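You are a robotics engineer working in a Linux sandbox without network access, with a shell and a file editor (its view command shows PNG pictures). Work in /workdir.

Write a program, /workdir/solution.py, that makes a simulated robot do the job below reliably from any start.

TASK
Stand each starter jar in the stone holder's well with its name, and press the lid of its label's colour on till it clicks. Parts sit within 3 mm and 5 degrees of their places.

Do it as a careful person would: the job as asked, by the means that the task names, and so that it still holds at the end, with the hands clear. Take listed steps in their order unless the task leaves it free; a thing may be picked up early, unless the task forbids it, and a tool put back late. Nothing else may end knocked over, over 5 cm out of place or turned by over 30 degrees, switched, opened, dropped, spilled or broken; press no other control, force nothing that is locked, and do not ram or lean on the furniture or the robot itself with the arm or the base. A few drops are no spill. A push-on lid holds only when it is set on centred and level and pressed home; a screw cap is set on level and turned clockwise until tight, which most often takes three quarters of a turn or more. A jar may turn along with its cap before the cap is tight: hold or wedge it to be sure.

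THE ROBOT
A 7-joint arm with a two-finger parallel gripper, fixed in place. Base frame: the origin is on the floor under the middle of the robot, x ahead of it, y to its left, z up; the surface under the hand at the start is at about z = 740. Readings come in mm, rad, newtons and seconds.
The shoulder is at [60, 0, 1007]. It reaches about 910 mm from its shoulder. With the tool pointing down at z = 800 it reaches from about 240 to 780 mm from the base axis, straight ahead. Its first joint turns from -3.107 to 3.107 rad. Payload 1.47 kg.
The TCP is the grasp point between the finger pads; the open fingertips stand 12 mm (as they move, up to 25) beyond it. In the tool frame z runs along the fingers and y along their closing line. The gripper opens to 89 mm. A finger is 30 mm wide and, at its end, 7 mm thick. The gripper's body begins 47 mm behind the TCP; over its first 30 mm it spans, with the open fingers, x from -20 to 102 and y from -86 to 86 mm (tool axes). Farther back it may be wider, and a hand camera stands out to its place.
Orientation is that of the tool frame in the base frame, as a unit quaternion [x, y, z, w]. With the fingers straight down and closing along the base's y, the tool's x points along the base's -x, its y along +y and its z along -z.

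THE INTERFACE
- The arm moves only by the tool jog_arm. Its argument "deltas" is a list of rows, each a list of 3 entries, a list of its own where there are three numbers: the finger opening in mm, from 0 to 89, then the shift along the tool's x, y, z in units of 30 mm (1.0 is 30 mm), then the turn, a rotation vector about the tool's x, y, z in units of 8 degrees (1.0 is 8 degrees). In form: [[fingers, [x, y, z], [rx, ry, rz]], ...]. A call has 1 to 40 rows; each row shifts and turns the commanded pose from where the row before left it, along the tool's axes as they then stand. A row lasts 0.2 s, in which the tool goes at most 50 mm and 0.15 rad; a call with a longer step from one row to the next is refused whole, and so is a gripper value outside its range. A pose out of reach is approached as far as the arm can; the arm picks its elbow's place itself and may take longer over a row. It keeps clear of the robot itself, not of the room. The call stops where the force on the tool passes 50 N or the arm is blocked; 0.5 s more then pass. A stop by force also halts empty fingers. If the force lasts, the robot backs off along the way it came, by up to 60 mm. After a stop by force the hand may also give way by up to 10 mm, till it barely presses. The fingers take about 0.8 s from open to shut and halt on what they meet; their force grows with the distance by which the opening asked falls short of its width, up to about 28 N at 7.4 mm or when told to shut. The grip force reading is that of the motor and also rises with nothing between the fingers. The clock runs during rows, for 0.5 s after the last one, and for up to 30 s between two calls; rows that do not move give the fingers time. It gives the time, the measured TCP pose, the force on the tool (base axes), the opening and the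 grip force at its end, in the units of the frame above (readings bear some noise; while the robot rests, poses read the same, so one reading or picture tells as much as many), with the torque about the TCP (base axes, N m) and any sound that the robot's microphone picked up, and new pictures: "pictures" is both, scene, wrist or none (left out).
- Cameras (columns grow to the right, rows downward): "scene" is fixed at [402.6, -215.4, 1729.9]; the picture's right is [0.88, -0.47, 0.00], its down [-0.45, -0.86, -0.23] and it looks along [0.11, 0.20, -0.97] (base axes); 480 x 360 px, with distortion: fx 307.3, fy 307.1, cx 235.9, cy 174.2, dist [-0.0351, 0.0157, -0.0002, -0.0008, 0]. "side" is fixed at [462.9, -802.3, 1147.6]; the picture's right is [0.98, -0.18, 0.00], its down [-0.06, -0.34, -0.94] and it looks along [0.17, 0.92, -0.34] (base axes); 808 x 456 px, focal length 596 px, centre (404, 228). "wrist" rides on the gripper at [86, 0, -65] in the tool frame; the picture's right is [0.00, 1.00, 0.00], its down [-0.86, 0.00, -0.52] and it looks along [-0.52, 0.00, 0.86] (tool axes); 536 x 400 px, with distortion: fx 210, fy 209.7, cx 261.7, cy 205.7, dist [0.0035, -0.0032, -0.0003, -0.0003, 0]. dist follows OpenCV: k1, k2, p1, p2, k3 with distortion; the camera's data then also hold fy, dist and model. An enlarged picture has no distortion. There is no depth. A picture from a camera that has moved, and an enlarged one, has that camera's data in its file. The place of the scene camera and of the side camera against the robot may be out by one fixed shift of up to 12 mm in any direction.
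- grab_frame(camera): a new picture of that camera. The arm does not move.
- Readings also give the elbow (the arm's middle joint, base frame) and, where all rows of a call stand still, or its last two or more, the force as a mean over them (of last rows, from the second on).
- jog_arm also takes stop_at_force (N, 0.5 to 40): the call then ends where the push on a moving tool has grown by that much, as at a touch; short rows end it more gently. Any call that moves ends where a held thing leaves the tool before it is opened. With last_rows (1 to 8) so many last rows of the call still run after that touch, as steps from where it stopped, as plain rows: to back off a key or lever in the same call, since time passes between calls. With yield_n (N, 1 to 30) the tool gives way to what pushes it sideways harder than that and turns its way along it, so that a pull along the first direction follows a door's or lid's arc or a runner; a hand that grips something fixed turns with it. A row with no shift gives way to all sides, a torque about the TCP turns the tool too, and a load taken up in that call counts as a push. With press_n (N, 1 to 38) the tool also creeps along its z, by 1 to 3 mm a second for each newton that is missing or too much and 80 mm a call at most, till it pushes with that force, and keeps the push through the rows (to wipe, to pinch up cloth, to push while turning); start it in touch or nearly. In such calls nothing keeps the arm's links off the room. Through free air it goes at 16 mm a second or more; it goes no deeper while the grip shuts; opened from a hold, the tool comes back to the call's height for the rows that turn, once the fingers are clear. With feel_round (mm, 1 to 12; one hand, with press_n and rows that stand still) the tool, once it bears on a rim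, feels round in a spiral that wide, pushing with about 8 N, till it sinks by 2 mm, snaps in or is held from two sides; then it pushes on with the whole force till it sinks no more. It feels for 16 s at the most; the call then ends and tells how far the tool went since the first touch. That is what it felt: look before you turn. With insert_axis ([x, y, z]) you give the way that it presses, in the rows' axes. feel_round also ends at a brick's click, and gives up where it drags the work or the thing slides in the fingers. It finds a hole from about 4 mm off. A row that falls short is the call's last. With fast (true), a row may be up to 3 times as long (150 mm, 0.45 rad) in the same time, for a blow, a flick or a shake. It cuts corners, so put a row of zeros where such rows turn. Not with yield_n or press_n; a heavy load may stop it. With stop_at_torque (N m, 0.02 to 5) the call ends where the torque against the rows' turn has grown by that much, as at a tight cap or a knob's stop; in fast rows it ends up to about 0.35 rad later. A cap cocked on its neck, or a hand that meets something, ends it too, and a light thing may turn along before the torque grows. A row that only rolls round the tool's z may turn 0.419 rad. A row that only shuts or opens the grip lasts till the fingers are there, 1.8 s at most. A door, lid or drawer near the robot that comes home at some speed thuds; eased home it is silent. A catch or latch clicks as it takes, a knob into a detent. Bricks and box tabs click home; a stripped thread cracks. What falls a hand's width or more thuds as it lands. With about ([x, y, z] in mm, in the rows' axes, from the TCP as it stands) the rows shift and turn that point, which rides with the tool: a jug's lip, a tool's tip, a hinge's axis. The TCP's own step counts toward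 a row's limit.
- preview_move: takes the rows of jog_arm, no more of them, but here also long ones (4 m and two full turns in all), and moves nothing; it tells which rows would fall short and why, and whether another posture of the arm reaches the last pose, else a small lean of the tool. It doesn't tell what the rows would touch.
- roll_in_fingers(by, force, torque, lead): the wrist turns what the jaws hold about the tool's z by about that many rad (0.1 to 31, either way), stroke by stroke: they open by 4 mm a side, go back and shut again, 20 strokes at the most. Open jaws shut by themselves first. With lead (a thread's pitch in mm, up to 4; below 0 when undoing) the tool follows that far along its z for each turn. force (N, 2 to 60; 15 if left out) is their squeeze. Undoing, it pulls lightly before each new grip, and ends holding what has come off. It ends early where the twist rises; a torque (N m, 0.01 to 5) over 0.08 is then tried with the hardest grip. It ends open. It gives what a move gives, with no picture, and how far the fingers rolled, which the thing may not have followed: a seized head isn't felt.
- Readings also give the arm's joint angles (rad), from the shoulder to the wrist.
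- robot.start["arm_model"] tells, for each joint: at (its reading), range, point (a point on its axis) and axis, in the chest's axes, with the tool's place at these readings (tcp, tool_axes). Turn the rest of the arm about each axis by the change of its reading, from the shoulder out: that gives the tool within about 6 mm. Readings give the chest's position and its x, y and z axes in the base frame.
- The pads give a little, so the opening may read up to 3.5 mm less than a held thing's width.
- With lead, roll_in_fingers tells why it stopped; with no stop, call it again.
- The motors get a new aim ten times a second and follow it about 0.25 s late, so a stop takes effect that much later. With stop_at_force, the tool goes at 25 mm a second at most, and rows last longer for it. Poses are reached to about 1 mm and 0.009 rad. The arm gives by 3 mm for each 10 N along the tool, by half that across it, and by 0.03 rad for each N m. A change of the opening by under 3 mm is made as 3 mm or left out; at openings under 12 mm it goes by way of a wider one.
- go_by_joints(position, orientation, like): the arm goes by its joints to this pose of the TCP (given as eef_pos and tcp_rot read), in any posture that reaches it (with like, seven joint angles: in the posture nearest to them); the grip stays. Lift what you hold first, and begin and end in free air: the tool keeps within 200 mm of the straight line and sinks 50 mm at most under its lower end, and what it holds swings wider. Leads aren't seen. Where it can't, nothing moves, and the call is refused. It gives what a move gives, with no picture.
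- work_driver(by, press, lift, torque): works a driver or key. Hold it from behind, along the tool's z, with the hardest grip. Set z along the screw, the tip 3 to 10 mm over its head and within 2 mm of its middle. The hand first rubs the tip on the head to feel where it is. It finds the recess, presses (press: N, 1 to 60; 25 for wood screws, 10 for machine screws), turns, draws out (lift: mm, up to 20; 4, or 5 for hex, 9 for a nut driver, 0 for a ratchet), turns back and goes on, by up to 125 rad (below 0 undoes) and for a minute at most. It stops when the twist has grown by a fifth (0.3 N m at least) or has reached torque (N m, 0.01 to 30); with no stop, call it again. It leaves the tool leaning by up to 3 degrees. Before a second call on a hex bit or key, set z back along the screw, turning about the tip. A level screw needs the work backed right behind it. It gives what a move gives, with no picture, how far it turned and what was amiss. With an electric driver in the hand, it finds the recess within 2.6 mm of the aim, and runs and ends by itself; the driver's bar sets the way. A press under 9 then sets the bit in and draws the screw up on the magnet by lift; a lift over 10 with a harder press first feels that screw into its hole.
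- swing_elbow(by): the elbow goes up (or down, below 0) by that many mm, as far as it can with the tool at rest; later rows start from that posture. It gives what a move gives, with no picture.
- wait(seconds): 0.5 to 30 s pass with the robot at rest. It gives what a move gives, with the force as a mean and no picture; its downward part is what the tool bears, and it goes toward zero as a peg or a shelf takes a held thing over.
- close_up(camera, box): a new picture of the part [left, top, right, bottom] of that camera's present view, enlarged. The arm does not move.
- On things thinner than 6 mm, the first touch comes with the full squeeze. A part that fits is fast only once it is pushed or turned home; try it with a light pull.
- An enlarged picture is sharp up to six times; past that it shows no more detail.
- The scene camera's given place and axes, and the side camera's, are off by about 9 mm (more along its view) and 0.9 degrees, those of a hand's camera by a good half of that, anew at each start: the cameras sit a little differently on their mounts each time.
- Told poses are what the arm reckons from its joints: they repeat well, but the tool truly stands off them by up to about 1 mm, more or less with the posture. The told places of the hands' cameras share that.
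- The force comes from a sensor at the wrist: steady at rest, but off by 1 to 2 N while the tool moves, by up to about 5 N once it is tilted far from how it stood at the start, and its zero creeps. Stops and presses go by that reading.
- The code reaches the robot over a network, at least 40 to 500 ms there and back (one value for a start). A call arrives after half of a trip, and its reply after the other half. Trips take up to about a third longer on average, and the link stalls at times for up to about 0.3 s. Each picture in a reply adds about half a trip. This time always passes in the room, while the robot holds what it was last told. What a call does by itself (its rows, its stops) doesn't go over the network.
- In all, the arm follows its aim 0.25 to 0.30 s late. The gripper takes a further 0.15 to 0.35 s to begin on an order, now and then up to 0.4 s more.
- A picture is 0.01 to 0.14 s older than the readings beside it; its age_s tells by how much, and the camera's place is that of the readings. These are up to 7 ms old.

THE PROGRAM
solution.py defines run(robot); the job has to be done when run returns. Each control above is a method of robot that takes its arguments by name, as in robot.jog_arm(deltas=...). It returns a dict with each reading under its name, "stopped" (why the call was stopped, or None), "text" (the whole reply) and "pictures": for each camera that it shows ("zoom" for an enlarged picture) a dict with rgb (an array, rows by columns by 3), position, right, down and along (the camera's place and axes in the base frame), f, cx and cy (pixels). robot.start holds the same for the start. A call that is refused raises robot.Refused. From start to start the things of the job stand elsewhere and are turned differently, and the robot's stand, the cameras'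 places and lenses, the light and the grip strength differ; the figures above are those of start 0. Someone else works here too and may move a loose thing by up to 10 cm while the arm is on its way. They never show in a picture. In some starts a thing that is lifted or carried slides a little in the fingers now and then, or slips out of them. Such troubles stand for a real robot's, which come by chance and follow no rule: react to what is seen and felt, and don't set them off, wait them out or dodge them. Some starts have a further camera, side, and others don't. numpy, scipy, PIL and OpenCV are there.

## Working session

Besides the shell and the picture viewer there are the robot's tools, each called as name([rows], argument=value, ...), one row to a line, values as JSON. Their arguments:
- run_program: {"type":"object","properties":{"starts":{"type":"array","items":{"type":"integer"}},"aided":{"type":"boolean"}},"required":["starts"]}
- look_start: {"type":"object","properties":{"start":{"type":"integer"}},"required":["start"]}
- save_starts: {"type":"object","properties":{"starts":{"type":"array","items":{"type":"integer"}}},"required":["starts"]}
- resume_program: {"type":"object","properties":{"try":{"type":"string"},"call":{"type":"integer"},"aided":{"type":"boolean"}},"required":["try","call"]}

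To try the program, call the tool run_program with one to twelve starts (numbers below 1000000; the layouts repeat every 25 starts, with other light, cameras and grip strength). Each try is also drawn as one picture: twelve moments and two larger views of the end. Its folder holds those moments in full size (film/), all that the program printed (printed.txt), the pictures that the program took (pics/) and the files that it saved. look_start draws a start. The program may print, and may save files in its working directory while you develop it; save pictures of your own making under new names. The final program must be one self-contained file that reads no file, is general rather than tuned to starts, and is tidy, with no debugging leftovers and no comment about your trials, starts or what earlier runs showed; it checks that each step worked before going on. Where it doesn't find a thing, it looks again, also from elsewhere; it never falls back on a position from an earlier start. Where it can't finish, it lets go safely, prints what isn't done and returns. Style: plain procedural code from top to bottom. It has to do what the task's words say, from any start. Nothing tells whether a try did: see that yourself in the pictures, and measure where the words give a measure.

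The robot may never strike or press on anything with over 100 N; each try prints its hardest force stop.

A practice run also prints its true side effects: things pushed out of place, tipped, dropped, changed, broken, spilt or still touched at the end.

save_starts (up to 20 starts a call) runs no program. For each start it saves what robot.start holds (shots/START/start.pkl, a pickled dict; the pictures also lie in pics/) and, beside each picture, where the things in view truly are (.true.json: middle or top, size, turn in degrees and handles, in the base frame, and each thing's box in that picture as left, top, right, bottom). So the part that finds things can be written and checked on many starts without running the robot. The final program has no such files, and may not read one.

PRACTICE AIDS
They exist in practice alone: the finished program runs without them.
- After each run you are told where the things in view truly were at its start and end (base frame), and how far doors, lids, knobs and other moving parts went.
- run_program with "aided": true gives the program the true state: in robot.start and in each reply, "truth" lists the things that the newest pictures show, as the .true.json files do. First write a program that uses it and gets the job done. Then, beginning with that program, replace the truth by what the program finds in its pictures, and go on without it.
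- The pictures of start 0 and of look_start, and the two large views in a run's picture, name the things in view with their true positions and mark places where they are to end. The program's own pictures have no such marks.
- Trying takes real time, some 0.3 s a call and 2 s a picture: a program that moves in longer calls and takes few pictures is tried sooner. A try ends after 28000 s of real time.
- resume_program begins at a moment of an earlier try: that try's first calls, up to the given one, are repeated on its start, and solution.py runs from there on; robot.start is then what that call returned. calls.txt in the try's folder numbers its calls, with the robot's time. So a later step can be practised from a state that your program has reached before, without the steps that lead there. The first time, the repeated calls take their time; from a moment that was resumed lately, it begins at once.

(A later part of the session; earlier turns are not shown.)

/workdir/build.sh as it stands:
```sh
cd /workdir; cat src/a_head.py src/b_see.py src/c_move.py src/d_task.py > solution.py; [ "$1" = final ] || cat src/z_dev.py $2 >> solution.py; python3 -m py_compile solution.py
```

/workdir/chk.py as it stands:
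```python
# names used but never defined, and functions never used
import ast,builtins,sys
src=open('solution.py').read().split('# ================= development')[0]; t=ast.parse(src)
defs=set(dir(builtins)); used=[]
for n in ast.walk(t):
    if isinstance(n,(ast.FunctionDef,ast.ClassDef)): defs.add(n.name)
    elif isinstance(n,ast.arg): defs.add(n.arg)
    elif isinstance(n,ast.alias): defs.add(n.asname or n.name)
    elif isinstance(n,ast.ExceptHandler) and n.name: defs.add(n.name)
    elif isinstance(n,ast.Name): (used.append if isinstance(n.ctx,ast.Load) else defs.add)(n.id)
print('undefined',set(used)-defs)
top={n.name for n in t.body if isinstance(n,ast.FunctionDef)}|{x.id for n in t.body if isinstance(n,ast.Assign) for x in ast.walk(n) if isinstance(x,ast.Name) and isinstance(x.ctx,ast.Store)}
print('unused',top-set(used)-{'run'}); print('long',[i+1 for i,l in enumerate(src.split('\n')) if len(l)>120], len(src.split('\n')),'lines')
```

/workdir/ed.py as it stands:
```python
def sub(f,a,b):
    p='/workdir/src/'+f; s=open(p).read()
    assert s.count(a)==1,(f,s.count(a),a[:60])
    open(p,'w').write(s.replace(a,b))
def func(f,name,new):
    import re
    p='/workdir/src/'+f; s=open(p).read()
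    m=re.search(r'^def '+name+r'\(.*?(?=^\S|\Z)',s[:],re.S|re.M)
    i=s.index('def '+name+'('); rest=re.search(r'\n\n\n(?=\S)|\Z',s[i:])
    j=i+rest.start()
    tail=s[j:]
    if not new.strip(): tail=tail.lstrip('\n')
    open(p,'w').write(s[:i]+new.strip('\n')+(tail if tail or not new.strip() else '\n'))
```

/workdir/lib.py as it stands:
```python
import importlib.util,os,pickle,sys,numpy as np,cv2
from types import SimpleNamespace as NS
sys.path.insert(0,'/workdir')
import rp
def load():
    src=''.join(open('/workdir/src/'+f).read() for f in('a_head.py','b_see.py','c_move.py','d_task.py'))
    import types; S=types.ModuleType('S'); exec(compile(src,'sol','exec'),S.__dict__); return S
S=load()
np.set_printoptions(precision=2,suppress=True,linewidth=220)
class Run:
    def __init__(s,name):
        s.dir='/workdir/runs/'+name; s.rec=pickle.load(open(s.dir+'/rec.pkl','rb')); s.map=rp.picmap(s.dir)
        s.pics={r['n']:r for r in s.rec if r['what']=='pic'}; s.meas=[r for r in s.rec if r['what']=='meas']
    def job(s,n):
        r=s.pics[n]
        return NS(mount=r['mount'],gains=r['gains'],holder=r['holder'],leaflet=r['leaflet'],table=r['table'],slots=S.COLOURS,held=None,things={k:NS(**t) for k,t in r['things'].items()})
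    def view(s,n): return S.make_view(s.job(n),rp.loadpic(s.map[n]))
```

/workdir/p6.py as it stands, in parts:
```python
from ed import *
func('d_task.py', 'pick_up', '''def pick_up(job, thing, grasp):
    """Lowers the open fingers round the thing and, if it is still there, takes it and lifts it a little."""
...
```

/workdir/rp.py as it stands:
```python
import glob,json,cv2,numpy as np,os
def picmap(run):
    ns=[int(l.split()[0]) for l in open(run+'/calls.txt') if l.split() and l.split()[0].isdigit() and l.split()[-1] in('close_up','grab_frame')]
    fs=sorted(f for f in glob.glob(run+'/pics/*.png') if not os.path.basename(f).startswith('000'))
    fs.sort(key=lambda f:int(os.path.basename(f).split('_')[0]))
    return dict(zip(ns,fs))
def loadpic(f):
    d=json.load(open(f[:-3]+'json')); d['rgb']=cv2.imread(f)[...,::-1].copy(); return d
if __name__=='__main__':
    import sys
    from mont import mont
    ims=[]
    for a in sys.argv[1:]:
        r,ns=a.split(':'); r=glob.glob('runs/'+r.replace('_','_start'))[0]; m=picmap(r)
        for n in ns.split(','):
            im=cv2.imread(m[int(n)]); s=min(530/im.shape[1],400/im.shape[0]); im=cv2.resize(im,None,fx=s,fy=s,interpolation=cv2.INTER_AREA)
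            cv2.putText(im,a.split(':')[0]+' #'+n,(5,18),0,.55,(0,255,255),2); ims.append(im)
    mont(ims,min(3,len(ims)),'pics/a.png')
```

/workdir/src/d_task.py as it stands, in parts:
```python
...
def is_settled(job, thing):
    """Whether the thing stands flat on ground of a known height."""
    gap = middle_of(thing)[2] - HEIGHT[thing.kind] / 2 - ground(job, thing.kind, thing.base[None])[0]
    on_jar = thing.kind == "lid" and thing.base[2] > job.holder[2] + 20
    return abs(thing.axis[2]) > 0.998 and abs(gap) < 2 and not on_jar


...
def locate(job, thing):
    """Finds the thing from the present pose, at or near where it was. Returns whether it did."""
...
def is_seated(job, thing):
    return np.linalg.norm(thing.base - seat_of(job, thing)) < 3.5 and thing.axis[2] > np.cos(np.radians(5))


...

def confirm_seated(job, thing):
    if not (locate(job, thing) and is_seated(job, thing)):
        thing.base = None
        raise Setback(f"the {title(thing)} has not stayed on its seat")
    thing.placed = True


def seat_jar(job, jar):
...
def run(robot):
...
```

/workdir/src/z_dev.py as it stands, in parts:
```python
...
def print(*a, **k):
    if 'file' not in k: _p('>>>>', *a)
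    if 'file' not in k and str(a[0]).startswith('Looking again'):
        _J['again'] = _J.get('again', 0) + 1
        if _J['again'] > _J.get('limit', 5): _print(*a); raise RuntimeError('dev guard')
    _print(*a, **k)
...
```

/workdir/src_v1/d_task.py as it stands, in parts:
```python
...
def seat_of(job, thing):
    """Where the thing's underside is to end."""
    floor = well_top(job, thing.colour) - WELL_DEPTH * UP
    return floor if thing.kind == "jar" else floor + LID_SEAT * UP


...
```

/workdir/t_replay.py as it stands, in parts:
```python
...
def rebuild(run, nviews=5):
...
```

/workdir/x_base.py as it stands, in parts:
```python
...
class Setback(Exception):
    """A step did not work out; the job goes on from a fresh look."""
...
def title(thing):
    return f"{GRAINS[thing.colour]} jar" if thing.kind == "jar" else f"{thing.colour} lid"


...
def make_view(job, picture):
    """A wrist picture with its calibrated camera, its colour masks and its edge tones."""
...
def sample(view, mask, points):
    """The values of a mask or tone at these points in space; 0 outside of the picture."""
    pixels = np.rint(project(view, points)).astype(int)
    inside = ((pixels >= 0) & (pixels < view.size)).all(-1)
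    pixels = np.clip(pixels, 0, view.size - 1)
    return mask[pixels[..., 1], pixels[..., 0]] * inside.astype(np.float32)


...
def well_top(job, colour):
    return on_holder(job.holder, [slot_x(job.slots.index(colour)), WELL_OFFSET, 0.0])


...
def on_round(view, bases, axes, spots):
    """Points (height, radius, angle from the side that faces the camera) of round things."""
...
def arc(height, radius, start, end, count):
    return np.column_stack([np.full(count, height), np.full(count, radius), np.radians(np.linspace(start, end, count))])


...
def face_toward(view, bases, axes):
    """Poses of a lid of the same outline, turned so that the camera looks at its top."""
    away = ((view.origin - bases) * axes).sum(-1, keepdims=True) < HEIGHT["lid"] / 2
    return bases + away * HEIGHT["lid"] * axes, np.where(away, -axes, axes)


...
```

View /workdir/pics/a.png

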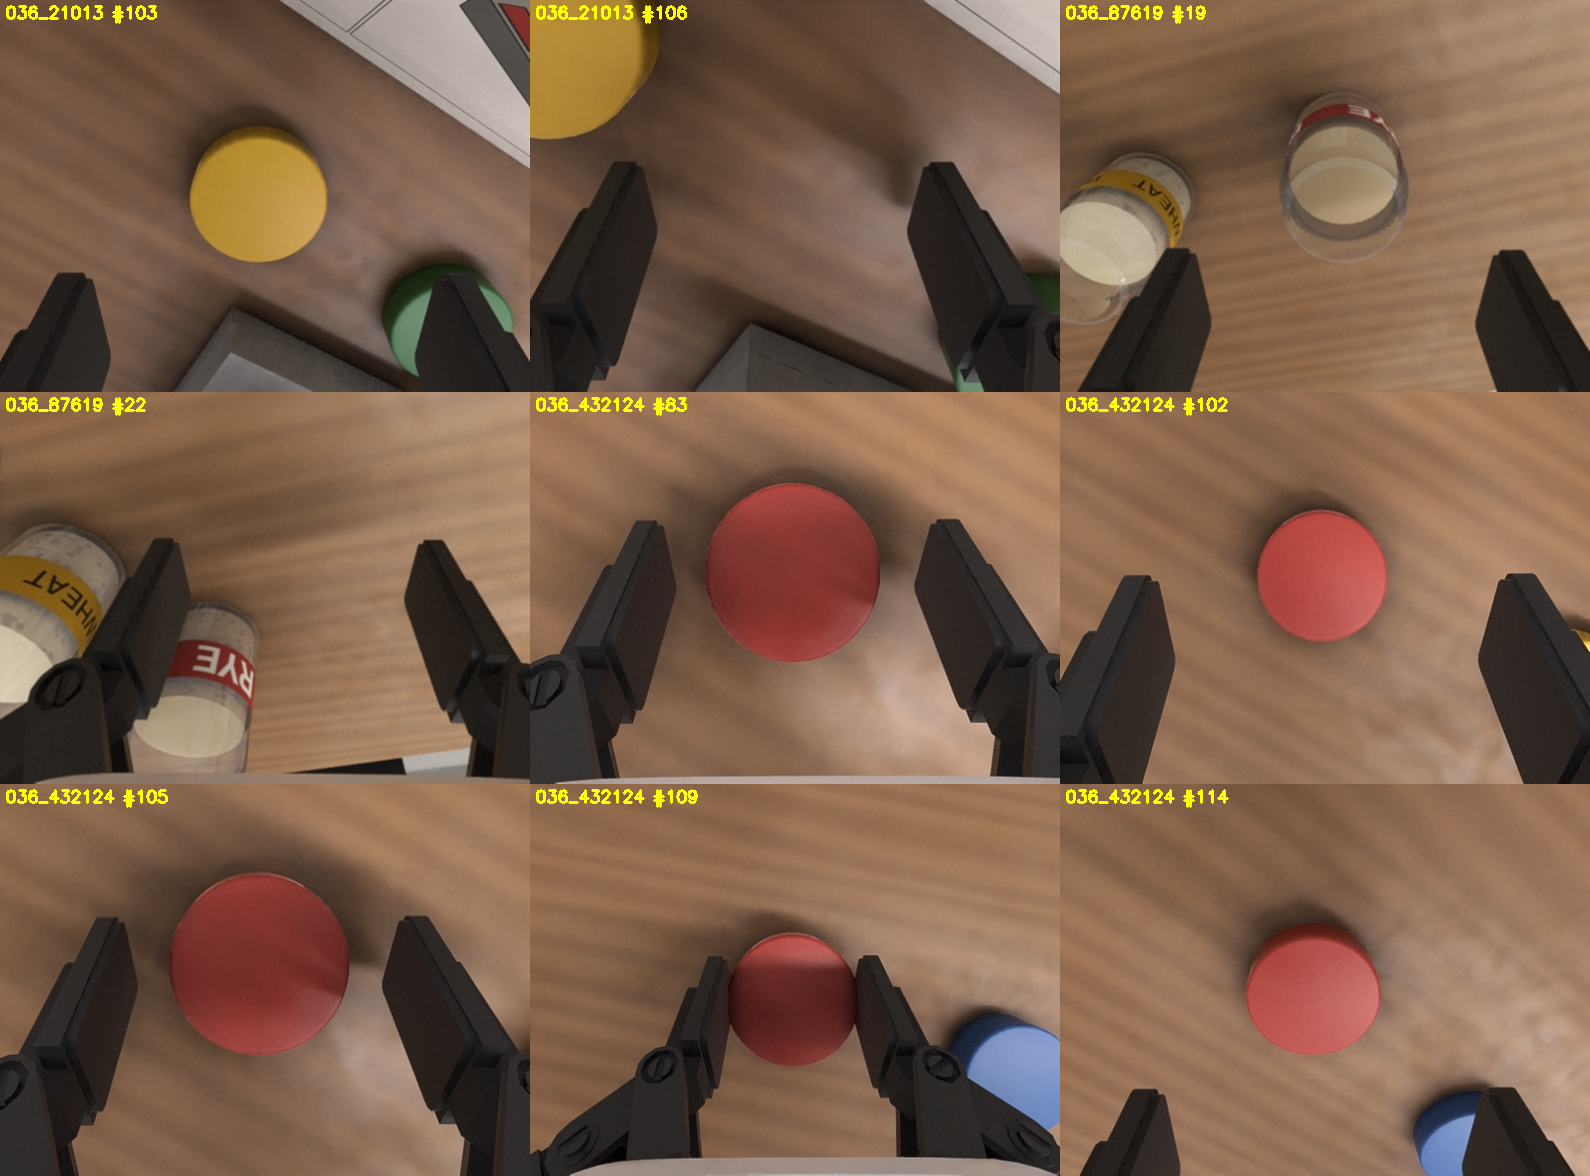

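```bash
cd /workdir && PYTHONPATH=. python3 - <<'E'
from ed import *
sub('d_task.py', '''    on_jar = thing.kind == "lid" and thing.base[2] > job.holder[2] + 20
    return abs(thing.axis[2]) > 0.998 and abs(gap) < 2 and not on_jar''',
'''    loose_on_jar = thing.kind == "lid" and not thing.placed and thing.base[2] > job.holder[2] + 20
    return abs(thing.axis[2]) > 0.998 and abs(gap) < 2 and not loose_on_jar''')
func('d_task.py', 'confirm_seated', '''def confirm_seated(job, thing):
    """Counts the thing as placed, unless a look shows that it is not on its seat."""
    thing.placed = True
    if not (locate(job, thing) and is_seated(job, thing)):
        thing.placed, thing.base = False, None
        raise Setback(f"the {title(thing)} has not stayed on its seat")
''')
E
grep -n -A8 "^def confirm_seated" src/d_task.py
cat > t_conf.py <<'E'
from t_replay import *
import glob, json
from multiprocessing import Pool
def one(run):
    job, m = rebuild(run); out = []
    for c in S.COLOURS: job.things['jar', c].placed = True; job.things['jar', c].base = S.seat_of(job, job.things['jar', c])
    calls = [l.split() for l in open('runs/' + run + '/calls.txt') if l.split() and l.split()[0].isdigit()]
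    kinds = [c[-1] for c in calls]
    for i, c in enumerate(calls):
        if kinds[i] == 'close_up' and kinds[i - 5:i] == ['jog_arm'] * 5:
            view = S.make_view(job, rp.loadpic(m[int(c[0])]))
            col = min(S.COLOURS, key=lambda k: np.linalg.norm((S.well_top(job, k) - view.tcp)[:2]))
            if np.linalg.norm((S.well_top(job, col) - view.tcp)[:2]) > 25: continue
            lid = job.things['lid', col]; seat = S.seat_of(job, lid); res = []
            S.look = lambda j, p: view
            for placed in (False, True):
                lid.base, lid.axis, lid.placed = seat + [0.5, -0.5, 0], S.UP, placed
                ok = S.locate(job, lid)
                res.append((bool(ok and S.is_seated(job, lid)), round(float(np.linalg.norm(lid.base - seat)), 1), round(float(np.degrees(np.arccos(min(1, lid.axis[2])))), 1)))
            base, axis = S.face_toward(view, lid.base, lid.axis)
            rim, inside = (S.sample(view, view.tones['bright'], S.on_round(view, base, axis, S.arc(16, r, 90, 270, 15))) for r in (25.5, 21.5))
            out.append((run, c[0], col, *res, round(float(np.median(rim / np.maximum(inside, 1))), 2)))
    return out
runs = sorted(os.path.basename(d) for d in glob.glob('runs/03[56]_*'))
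with Pool(4) as p: rows = sum(p.map(one, runs), [])
print(len(rows), 'old ok', sum(r[3][0] for r in rows), 'new ok', sum(r[4][0] for r in rows), 'max miss new', max(r[4][1] for r in rows), 'side ratio', max(r[5] for r in rows))
for r in rows:
    if not r[3][0] or not r[4][0] or r[4][1] > 1.8 or r[3][2] > 3.5: print(r)
E
python3 t_conf.py
```

```text
433:def confirm_seated(job, thing):
434-    """Counts the thing as placed, unless a look shows that it is not on its seat."""
435-    thing.placed = True
436-    if not (locate(job, thing) and is_seated(job, thing)):
437-        thing.placed, thing.base = False, None
438-        raise Setback(f"the {title(thing)} has not stayed on its seat")
439-
440-
441-def seat_jar(job, jar):
96 old ok 94 new ok 96 max miss new 1.5 side ratio 1.04
('036_start210922', '129', 'yellow', (False, 3.7, 9.4), (True, 0.9, 0.0), 1.01)
('036_start432124', '148', 'yellow', (False, 5.4, 12.5), (True, 1.0, 0.0), 1.02)
```

```bash
cd /workdir && sh build.sh final; python3 chk.py; cp solution.py final_v3.py
```

```text
undefined set()
unused set()
long [] 1474 lines
```

run_program(starts=[150500,261601,372702,483803,594904,605005,716106,827207,938308,49409,58510,67611], aided=false)

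```text
start 150500: the program ran to its end; ended at 286 s after 195 calls; force stops 0; side effects: none; picture: runs/037_start150500/film.png
truly, at the start (base frame, mm): jar holder middle [701.0, 61.0, 756.0], turned -84.0 degrees; rye starter jar middle [411.0, -241.0, 781.0], turned -78.0 degrees; wheat starter jar middle [622.0, -337.0, 781.0], turned 107.0 degrees; spelt starter jar middle [672.0, 353.0, 781.0], turned -53.0 degrees; barley starter jar middle [566.0, 106.0, 781.0], turned -128.0 degrees; red lid middle [393.0, 164.0, 748.0], turned 79.0 degrees; yellow lid middle [515.0, 329.0, 748.0], turned 114.0 degrees; green lid middle [563.0, -32.0, 748.0], turned 12.0 degrees; blue lid middle [596.0, -192.0, 748.0], turned -12.0 degrees
truly, at the end (base frame, mm): jar holder middle [701.0, 61.0, 756.0], turned -84.0 degrees; rye starter jar middle [698.0, 184.0, 793.0], turned -27.0 degrees; wheat starter jar middle [708.0, 102.0, 793.0], turned -162.0 degrees; spelt starter jar middle [716.0, 22.0, 793.0], turned -131.0 degrees; barley starter jar middle [726.0, -60.0, 793.0], turned 164.0 degrees; red lid middle [698.0, 184.0, 830.0], turned 111.0 degrees; yellow lid middle [708.0, 102.0, 830.0], turned 137.0 degrees; green lid middle [716.0, 22.0, 830.0], turned -35.0 degrees; blue lid middle [726.0, -60.0, 830.0], turned -36.0 degrees
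All jars stand in their wells with their lids on.

start 261601: the program ran to its end; ended at 329 s after 190 calls; force stops 0; side effects: none; picture: runs/037_start261601/film.png
truly, at the start (base frame, mm): jar holder middle [706.0, -62.0, 756.0], turned -94.0 degrees; rye starter jar middle [655.0, -324.0, 781.0], turned 155.0 degrees; wheat starter jar middle [551.0, -302.0, 781.0], turned 110.0 degrees; spelt starter jar middle [416.0, 118.0, 781.0], turned 134.0 degrees; barley starter jar middle [472.0, 19.0, 781.0], turned -150.0 degrees; red lid middle [527.0, 135.0, 748.0], turned -131.0 degrees; yellow lid middle [692.0, 249.0, 748.0], turned -157.0 degrees; green lid middle [663.0, -432.0, 748.0], turned 26.0 degrees; blue lid middle [520.0, -99.0, 748.0], turned -29.0 degrees
truly, at the end (base frame, mm): jar holder middle [706.0, -62.0, 756.0], turned -94.0 degrees; rye starter jar middle [725.0, 59.0, 793.0], turned -172.0 degrees; wheat starter jar middle [719.0, -22.0, 793.0], turned 89.0 degrees; spelt starter jar middle [714.0, -103.0, 793.0], turned -24.0 degrees; barley starter jar middle [709.0, -185.0, 793.0], turned 153.0 degrees; red lid middle [725.0, 59.0, 830.0], turned -92.0 degrees; yellow lid middle [719.0, -22.0, 830.0], turned -132.0 degrees; green lid middle [714.0, -103.0, 830.0], turned 3.0 degrees; blue lid middle [709.0, -185.0, 830.0], turned -69.0 degrees
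Looking again: the spelt jar slipped out of the fingers.
All jars stand in their wells with their lids on.

start 372702: the program ran to its end; ended at 326 s after 227 calls; force stops 0; side effects: none; picture: runs/037_start372702/film.png
truly, at the start (base frame, mm): jar holder middle [599.0, -25.0, 756.0], turned -177.0 degrees; rye starter jar middle [701.0, -248.0, 781.0], turned -150.0 degrees; wheat starter jar middle [634.0, -370.0, 781.0], turned 44.0 degrees; spelt starter jar middle [618.0, 121.0, 781.0], turned 68.0 degrees; barley starter jar middle [799.0, 303.0, 781.0], turned -65.0 degrees; red lid middle [527.0, 181.0, 748.0], turned -149.0 degrees; yellow lid middle [654.0, 343.0, 748.0], turned 57.0 degrees; green lid middle [844.0, -339.0, 748.0], turned -116.0 degrees; blue lid middle [584.0, -273.0, 748.0], turned -167.0 degrees
truly, at the end (base frame, mm): jar holder middle [599.0, -25.0, 756.0], turned -177.0 degrees; rye starter jar middle [722.0, -30.0, 793.0], turned -132.0 degrees; wheat starter jar middle [640.0, -34.0, 793.0], turned 75.0 degrees; spelt starter jar middle [558.0, -39.0, 793.0], turned 52.0 degrees; barley starter jar middle [476.0, -44.0, 793.0], turned -93.0 degrees; red lid middle [722.0, -30.0, 830.0], turned -173.0 degrees; yellow lid middle [640.0, -34.0, 830.0], turned 25.0 degrees; green lid middle [558.0, -39.0, 830.0], turned -150.0 degrees; blue lid middle [476.0, -44.0, 830.0], turned -145.0 degrees
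All jars stand in their wells with their lids on.

start 483803: the program ran to its end; ended at 280 s after 173 calls; force stops 0; side effects: none; picture: runs/037_start483803/film.png
truly, at the start (base frame, mm): jar holder middle [653.0, 251.0, 756.0], turned -92.0 degrees; rye starter jar middle [516.0, 70.0, 781.0], turned -82.0 degrees; wheat starter jar middle [688.0, 15.0, 781.0], turned -98.0 degrees; spelt starter jar middle [492.0, 270.0, 781.0], turned -66.0 degrees; barley starter jar middle [467.0, 548.0, 781.0], turned 68.0 degrees; red lid middle [565.0, 535.0, 748.0], turned -61.0 degrees; yellow lid middle [434.0, 374.0, 748.0], turned 116.0 degrees; green lid middle [858.0, -32.0, 748.0], turned -139.0 degrees; blue lid middle [398.0, 43.0, 748.0], turned -172.0 degrees
truly, at the end (base frame, mm): jar holder middle [653.0, 251.0, 756.0], turned -92.0 degrees; rye starter jar middle [668.0, 372.0, 793.0], turned -58.0 degrees; wheat starter jar middle [665.0, 291.0, 793.0], turned -43.0 degrees; spelt starter jar middle [664.0, 208.0, 793.0], turned -49.0 degrees; barley starter jar middle [661.0, 127.0, 793.0], turned 67.0 degrees; red lid middle [668.0, 372.0, 830.0], turned -55.0 degrees; yellow lid middle [665.0, 291.0, 830.0], turned 128.0 degrees; green lid middle [664.0, 208.0, 830.0], turned -67.0 degrees; blue lid middle [661.0, 127.0, 830.0], turned -127.0 degrees
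All jars stand in their wells with their lids on.

start 594904: the program ran to its end; ended at 342 s after 163 calls; force stops 0; side effects: none; picture: runs/037_start594904/film.png
truly, at the start (base frame, mm): jar holder middle [680.0, 50.0, 756.0], turned -90.0 degrees; rye starter jar middle [741.0, -202.0, 781.0], turned 95.0 degrees; wheat starter jar middle [596.0, -194.0, 781.0], turned 49.0 degrees; spelt starter jar middle [660.0, 356.0, 781.0], turned -34.0 degrees; barley starter jar middle [483.0, 384.0, 781.0], turned -72.0 degrees; red lid middle [475.0, 159.0, 748.0], turned 114.0 degrees; yellow lid middle [752.0, 343.0, 748.0], turned 78.0 degrees; green lid middle [811.0, -110.0, 748.0], turned 8.0 degrees; blue lid middle [565.0, 42.0, 748.0], turned 0.0 degrees
truly, at the end (base frame, mm): jar holder middle [680.0, 50.0, 756.0], turned -90.0 degrees; rye starter jar middle [691.0, 172.0, 793.0], turned 129.0 degrees; wheat starter jar middle [692.0, 90.0, 793.0], turned 128.0 degrees; spelt starter jar middle [691.0, 8.0, 793.0], turned -14.0 degrees; barley starter jar middle [691.0, -72.0, 793.0], turned -171.0 degrees; red lid middle [691.0, 172.0, 830.0], turned 150.0 degrees; yellow lid middle [692.0, 90.0, 830.0], turned 112.0 degrees; green lid middle [691.0, 8.0, 830.0], turned 57.0 degrees; blue lid middle [691.0, -72.0, 830.0], turned -82.0 degrees
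All jars stand in their wells with their lids on.

start 605005: the program ran to its end; ended at 340 s after 198 calls; force stops 0; side effects: none; picture: runs/037_start605005/film.png
truly, at the start (base frame, mm): jar holder middle [680.0, 50.0, 756.0], turned -90.0 degrees; rye starter jar middle [539.0, -163.0, 781.0], turned -48.0 degrees; wheat starter jar middle [650.0, -330.0, 781.0], turned -152.0 degrees; spelt starter jar middle [434.0, 323.0, 781.0], turned 90.0 degrees; barley starter jar middle [554.0, 437.0, 781.0], turned 113.0 degrees; red lid middle [556.0, 84.0, 748.0], turned 32.0 degrees; yellow lid middle [724.0, 317.0, 748.0], turned -4.0 degrees; green lid middle [792.0, 71.0, 748.0], turned 84.0 degrees; blue lid middle [494.0, -22.0, 748.0], turned -138.0 degrees
truly, at the end (base frame, mm): jar holder middle [680.0, 50.0, 756.0], turned -90.0 degrees; rye starter jar middle [691.0, 172.0, 793.0], turned -14.0 degrees; wheat starter jar middle [691.0, 91.0, 793.0], turned -64.0 degrees; spelt starter jar middle [692.0, 8.0, 793.0], turned 97.0 degrees; barley starter jar middle [691.0, -73.0, 793.0], turned 12.0 degrees; red lid middle [691.0, 172.0, 830.0], turned 47.0 degrees; yellow lid middle [691.0, 91.0, 830.0], turned 27.0 degrees; green lid middle [692.0, 8.0, 830.0], turned 117.0 degrees; blue lid middle [691.0, -73.0, 830.0], turned 169.0 degrees
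Looking again: the fingers did not get round the green lid.
All jars stand in their wells with their lids on.

start 716106: the program ran to its end; ended at 339 s after 177 calls; force stops 0; side effects: none; picture: runs/037_start716106/film.png
truly, at the start (base frame, mm): jar holder middle [680.0, -50.0, 756.0], turned -90.0 degrees; rye starter jar middle [510.0, -253.0, 781.0], turned -128.0 degrees; wheat starter jar middle [559.0, -152.0, 781.0], turned -177.0 degrees; spelt starter jar middle [617.0, 171.0, 781.0], turned 20.0 degrees; barley starter jar middle [861.0, 154.0, 781.0], turned -57.0 degrees; red lid middle [528.0, 18.0, 748.0], turned 178.0 degrees; yellow lid middle [554.0, 252.0, 748.0], turned 178.0 degrees; green lid middle [659.0, -283.0, 748.0], turned 122.0 degrees; blue lid middle [405.0, 79.0, 748.0], turned 136.0 degrees
truly, at the end (base frame, mm): jar holder middle [680.0, -50.0, 756.0], turned -90.0 degrees; rye starter jar middle [691.0, 73.0, 793.0], turned -92.0 degrees; wheat starter jar middle [691.0, -10.0, 793.0], turned -108.0 degrees; spelt starter jar middle [691.0, -90.0, 793.0], turned -115.0 degrees; barley starter jar middle [692.0, -173.0, 793.0], turned -116.0 degrees; red lid middle [691.0, 73.0, 830.0], turned -130.0 degrees; yellow lid middle [691.0, -10.0, 830.0], turned -150.0 degrees; green lid middle [691.0, -90.0, 830.0], turned 130.0 degrees; blue lid middle [692.0, -173.0, 830.0], turned 68.0 degrees
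Looking again: the barley jar slipped out of the fingers.
All jars stand in their wells with their lids on.

start 827207: the program ran to its end; ended at 310 s after 184 calls; force stops 0; side effects: none; picture: runs/037_start827207/film.png
truly, at the start (base frame, mm): jar holder middle [646.0, -13.0, 756.0], turned 83.0 degrees; rye starter jar middle [581.0, -313.0, 781.0], turned 13.0 degrees; wheat starter jar middle [589.0, -420.0, 781.0], turned -116.0 degrees; spelt starter jar middle [409.0, 54.0, 781.0], turned 26.0 degrees; barley starter jar middle [791.0, 217.0, 781.0], turned 50.0 degrees; red lid middle [640.0, 376.0, 748.0], turned -112.0 degrees; yellow lid middle [562.0, 217.0, 748.0], turned 115.0 degrees; green lid middle [795.0, -343.0, 748.0], turned 172.0 degrees; blue lid middle [506.0, 14.0, 748.0], turned 84.0 degrees
truly, at the end (base frame, mm): jar holder middle [646.0, -13.0, 756.0], turned 83.0 degrees; rye starter jar middle [618.0, -134.0, 793.0], turned 31.0 degrees; wheat starter jar middle [629.0, -53.0, 793.0], turned -33.0 degrees; spelt starter jar middle [637.0, 29.0, 793.0], turned 61.0 degrees; barley starter jar middle [647.0, 110.0, 793.0], turned 83.0 degrees; red lid middle [618.0, -134.0, 830.0], turned 151.0 degrees; yellow lid middle [629.0, -53.0, 830.0], turned 146.0 degrees; green lid middle [637.0, 29.0, 830.0], turned -106.0 degrees; blue lid middle [647.0, 110.0, 830.0], turned 90.0 degrees
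All jars stand in their wells with their lids on.

start 938308: the program ran to its end; ended at 324 s after 174 calls; force stops 0; side effects: none; picture: runs/037_start938308/film.png
truly, at the start (base frame, mm): jar holder middle [702.0, -29.0, 756.0], turned -104.0 degrees; rye starter jar middle [516.0, -281.0, 781.0], turned 6.0 degrees; wheat starter jar middle [460.0, -51.0, 781.0], turned 165.0 degrees; spelt starter jar middle [545.0, 35.0, 781.0], turned -149.0 degrees; barley starter jar middle [750.0, 263.0, 781.0], turned -101.0 degrees; red lid middle [535.0, 124.0, 748.0], turned -179.0 degrees; yellow lid middle [604.0, 207.0, 748.0], turned 107.0 degrees; green lid middle [766.0, -296.0, 748.0], turned -67.0 degrees; blue lid middle [674.0, -279.0, 748.0], turned -52.0 degrees
truly, at the end (base frame, mm): jar holder middle [702.0, -29.0, 756.0], turned -104.0 degrees; rye starter jar middle [742.0, 88.0, 793.0], turned 45.0 degrees; wheat starter jar middle [722.0, 8.0, 793.0], turned -148.0 degrees; spelt starter jar middle [703.0, -72.0, 793.0], turned -110.0 degrees; barley starter jar middle [683.0, -151.0, 793.0], turned -85.0 degrees; red lid middle [742.0, 88.0, 830.0], turned -155.0 degrees; yellow lid middle [722.0, 8.0, 830.0], turned 126.0 degrees; green lid middle [703.0, -72.0, 830.0], turned -1.0 degrees; blue lid middle [683.0, -151.0, 830.0], turned 18.0 degrees
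Looking again: the fingers did not get round the yellow lid.
All jars stand in their wells with their lids on.

start 49409: the program ran to its end; ended at 361 s after 185 calls; force stops 0; side effects: none; picture: runs/037_start49409/film.png
truly, at the start (base frame, mm): jar holder middle [674.0, -55.0, 756.0], turned -79.0 degrees; rye starter jar middle [725.0, -361.0, 781.0], turned -169.0 degrees; wheat starter jar middle [584.0, -429.0, 781.0], turned -111.0 degrees; spelt starter jar middle [633.0, 241.0, 781.0], turned -29.0 degrees; barley starter jar middle [385.0, 17.0, 781.0], turned 147.0 degrees; red lid middle [818.0, 190.0, 748.0], turned 71.0 degrees; yellow lid middle [496.0, -17.0, 748.0], turned 147.0 degrees; green lid middle [418.0, -210.0, 748.0], turned 58.0 degrees; blue lid middle [439.0, -107.0, 748.0], turned -9.0 degrees
truly, at the end (base frame, mm): jar holder middle [674.0, -55.0, 756.0], turned -79.0 degrees; rye starter jar middle [662.0, 67.0, 793.0], turned -133.0 degrees; wheat starter jar middle [677.0, -13.0, 793.0], turned -113.0 degrees; spelt starter jar middle [693.0, -92.0, 793.0], turned -90.0 degrees; barley starter jar middle [709.0, -173.0, 793.0], turned 100.0 degrees; red lid middle [662.0, 67.0, 830.0], turned 123.0 degrees; yellow lid middle [677.0, -13.0, 830.0], turned 109.0 degrees; green lid middle [693.0, -92.0, 830.0], turned 39.0 degrees; blue lid middle [709.0, -173.0, 830.0], turned -36.0 degrees
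Looking again: the fingers did not get round the yellow lid.
All jars stand in their wells with their lids on.

start 58510: the program ran to its end; ended at 377 s after 227 calls; force stops 0; side effects: none; picture: runs/037_start58510/film.png
truly, at the start (base frame, mm): jar holder middle [716.0, -63.0, 756.0], turned -89.0 degrees; rye starter jar middle [678.0, -586.0, 781.0], turned -111.0 degrees; wheat starter jar middle [470.0, -287.0, 781.0], turned 48.0 degrees; spelt starter jar middle [582.0, 33.0, 781.0], turned 78.0 degrees; barley starter jar middle [608.0, 164.0, 781.0], turned -132.0 degrees; red lid middle [603.0, -204.0, 748.0], turned -81.0 degrees; yellow lid middle [830.0, 93.0, 748.0], turned -171.0 degrees; green lid middle [584.0, -383.0, 748.0], turned 65.0 degrees; blue lid middle [554.0, -71.0, 748.0], turned -28.0 degrees
truly, at the end (base frame, mm): jar holder middle [716.0, -63.0, 756.0], turned -89.0 degrees; rye starter jar middle [726.0, 61.0, 793.0], turned -12.0 degrees; wheat starter jar middle [727.0, -21.0, 793.0], turned 31.0 degrees; spelt starter jar middle [729.0, -104.0, 793.0], turned 35.0 degrees; barley starter jar middle [729.0, -185.0, 793.0], turned 155.0 degrees; red lid middle [726.0, 61.0, 830.0], turned -6.0 degrees; yellow lid middle [727.0, -21.0, 830.0], turned -100.0 degrees; green lid middle [729.0, -104.0, 830.0], turned 42.0 degrees; blue lid middle [729.0, -185.0, 830.0], turned -72.0 degrees
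All jars stand in their wells with their lids on.

start 67611: the program ran to its end; ended at 331 s after 178 calls; force stops 0; side effects: none; picture: runs/037_start67611/film.png
truly, at the start (base frame, mm): jar holder middle [702.0, -45.0, 756.0], turned -94.0 degrees; rye starter jar middle [432.0, -171.0, 781.0], turned -11.0 degrees; wheat starter jar middle [586.0, -415.0, 781.0], turned -108.0 degrees; spelt starter jar middle [503.0, -89.0, 781.0], turned -158.0 degrees; barley starter jar middle [546.0, 189.0, 781.0], turned -54.0 degrees; red lid middle [561.0, 43.0, 748.0], turned -58.0 degrees; yellow lid middle [727.0, 191.0, 748.0], turned -14.0 degrees; green lid middle [759.0, -286.0, 748.0], turned -179.0 degrees; blue lid middle [561.0, -183.0, 748.0], turned 80.0 degrees
truly, at the end (base frame, mm): jar holder middle [702.0, -45.0, 756.0], turned -94.0 degrees; rye starter jar middle [722.0, 76.0, 793.0], turned 10.0 degrees; wheat starter jar middle [716.0, -6.0, 793.0], turned -20.0 degrees; spelt starter jar middle [711.0, -86.0, 793.0], turned 156.0 degrees; barley starter jar middle [705.0, -169.0, 793.0], turned -131.0 degrees; red lid middle [722.0, 76.0, 830.0], turned -15.0 degrees; yellow lid middle [716.0, -6.0, 830.0], turned -10.0 degrees; green lid middle [711.0, -86.0, 830.0], turned 145.0 degrees; blue lid middle [705.0, -169.0, 830.0], turned 45.0 degrees
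All jars stand in their wells with their lids on.
```

```bash
cd /workdir && cat > t_set.py <<'E'
import sys, subprocess, rp
args = []
for r in sys.argv[2:]:
    d = f'runs/{sys.argv[1]}_start{r}'
    calls = [l.split() for l in open(d + '/calls.txt') if l.split() and l.split()[0].isdigit()]
    m = rp.picmap(d)
    for g in [int(c[0]) for c in calls if c[-1] == 'go_by_joints'][1:]:
        before = [n for n in m if n < g][-2:]
        after = [int(c[0]) for c in calls if c[-1] == 'close_up' and int(c[0]) > g][:1]
        args.append(f"{sys.argv[1]}_{r}:" + ','.join(map(str, before + after)))
print(args); subprocess.run(['python3', 'rp.py', *args])
E
python3 t_set.py 037 605005 938308 49409 261601 716106 && python3 -c "
import cv2; im=cv2.imread('pics/a.png'); print(im.shape); cv2.imwrite('pics/a.png', cv2.resize(im,None,fx=.7,fy=.7,interpolation=cv2.INTER_AREA))"
python3 - <<'E'
import cv2, glob, numpy as np
ims=[]
for d in sorted(glob.glob('/workdir/runs/037_*')):
    import sys; sys.path.insert(0,'/workdir'); import rp
    m=rp.picmap(d); im=cv2.imread(m[max(m)]); s=min(400/im.shape[1],260/im.shape[0]); im=cv2.resize(im,None,fx=s,fy=s,interpolation=cv2.INTER_AREA)
    c=np.zeros((260,400,3),np.uint8); c[:im.shape[0],:im.shape[1]]=im; cv2.putText(c,d.split('start')[1],(4,16),0,.55,(0,255,255),2); ims.append(c)
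cv2.imwrite('/workdir/pics/ends.png',np.vstack([np.hstack(ims[i:i+4]) for i in range(0,12,4)]))
E
```

```text
['037_605005:134,137,153', '037_938308:103,106,122', '037_49409:109,113,129', '037_261601:57,60,79', '037_716106:65,68,87']
(1960, 1590, 3)
```

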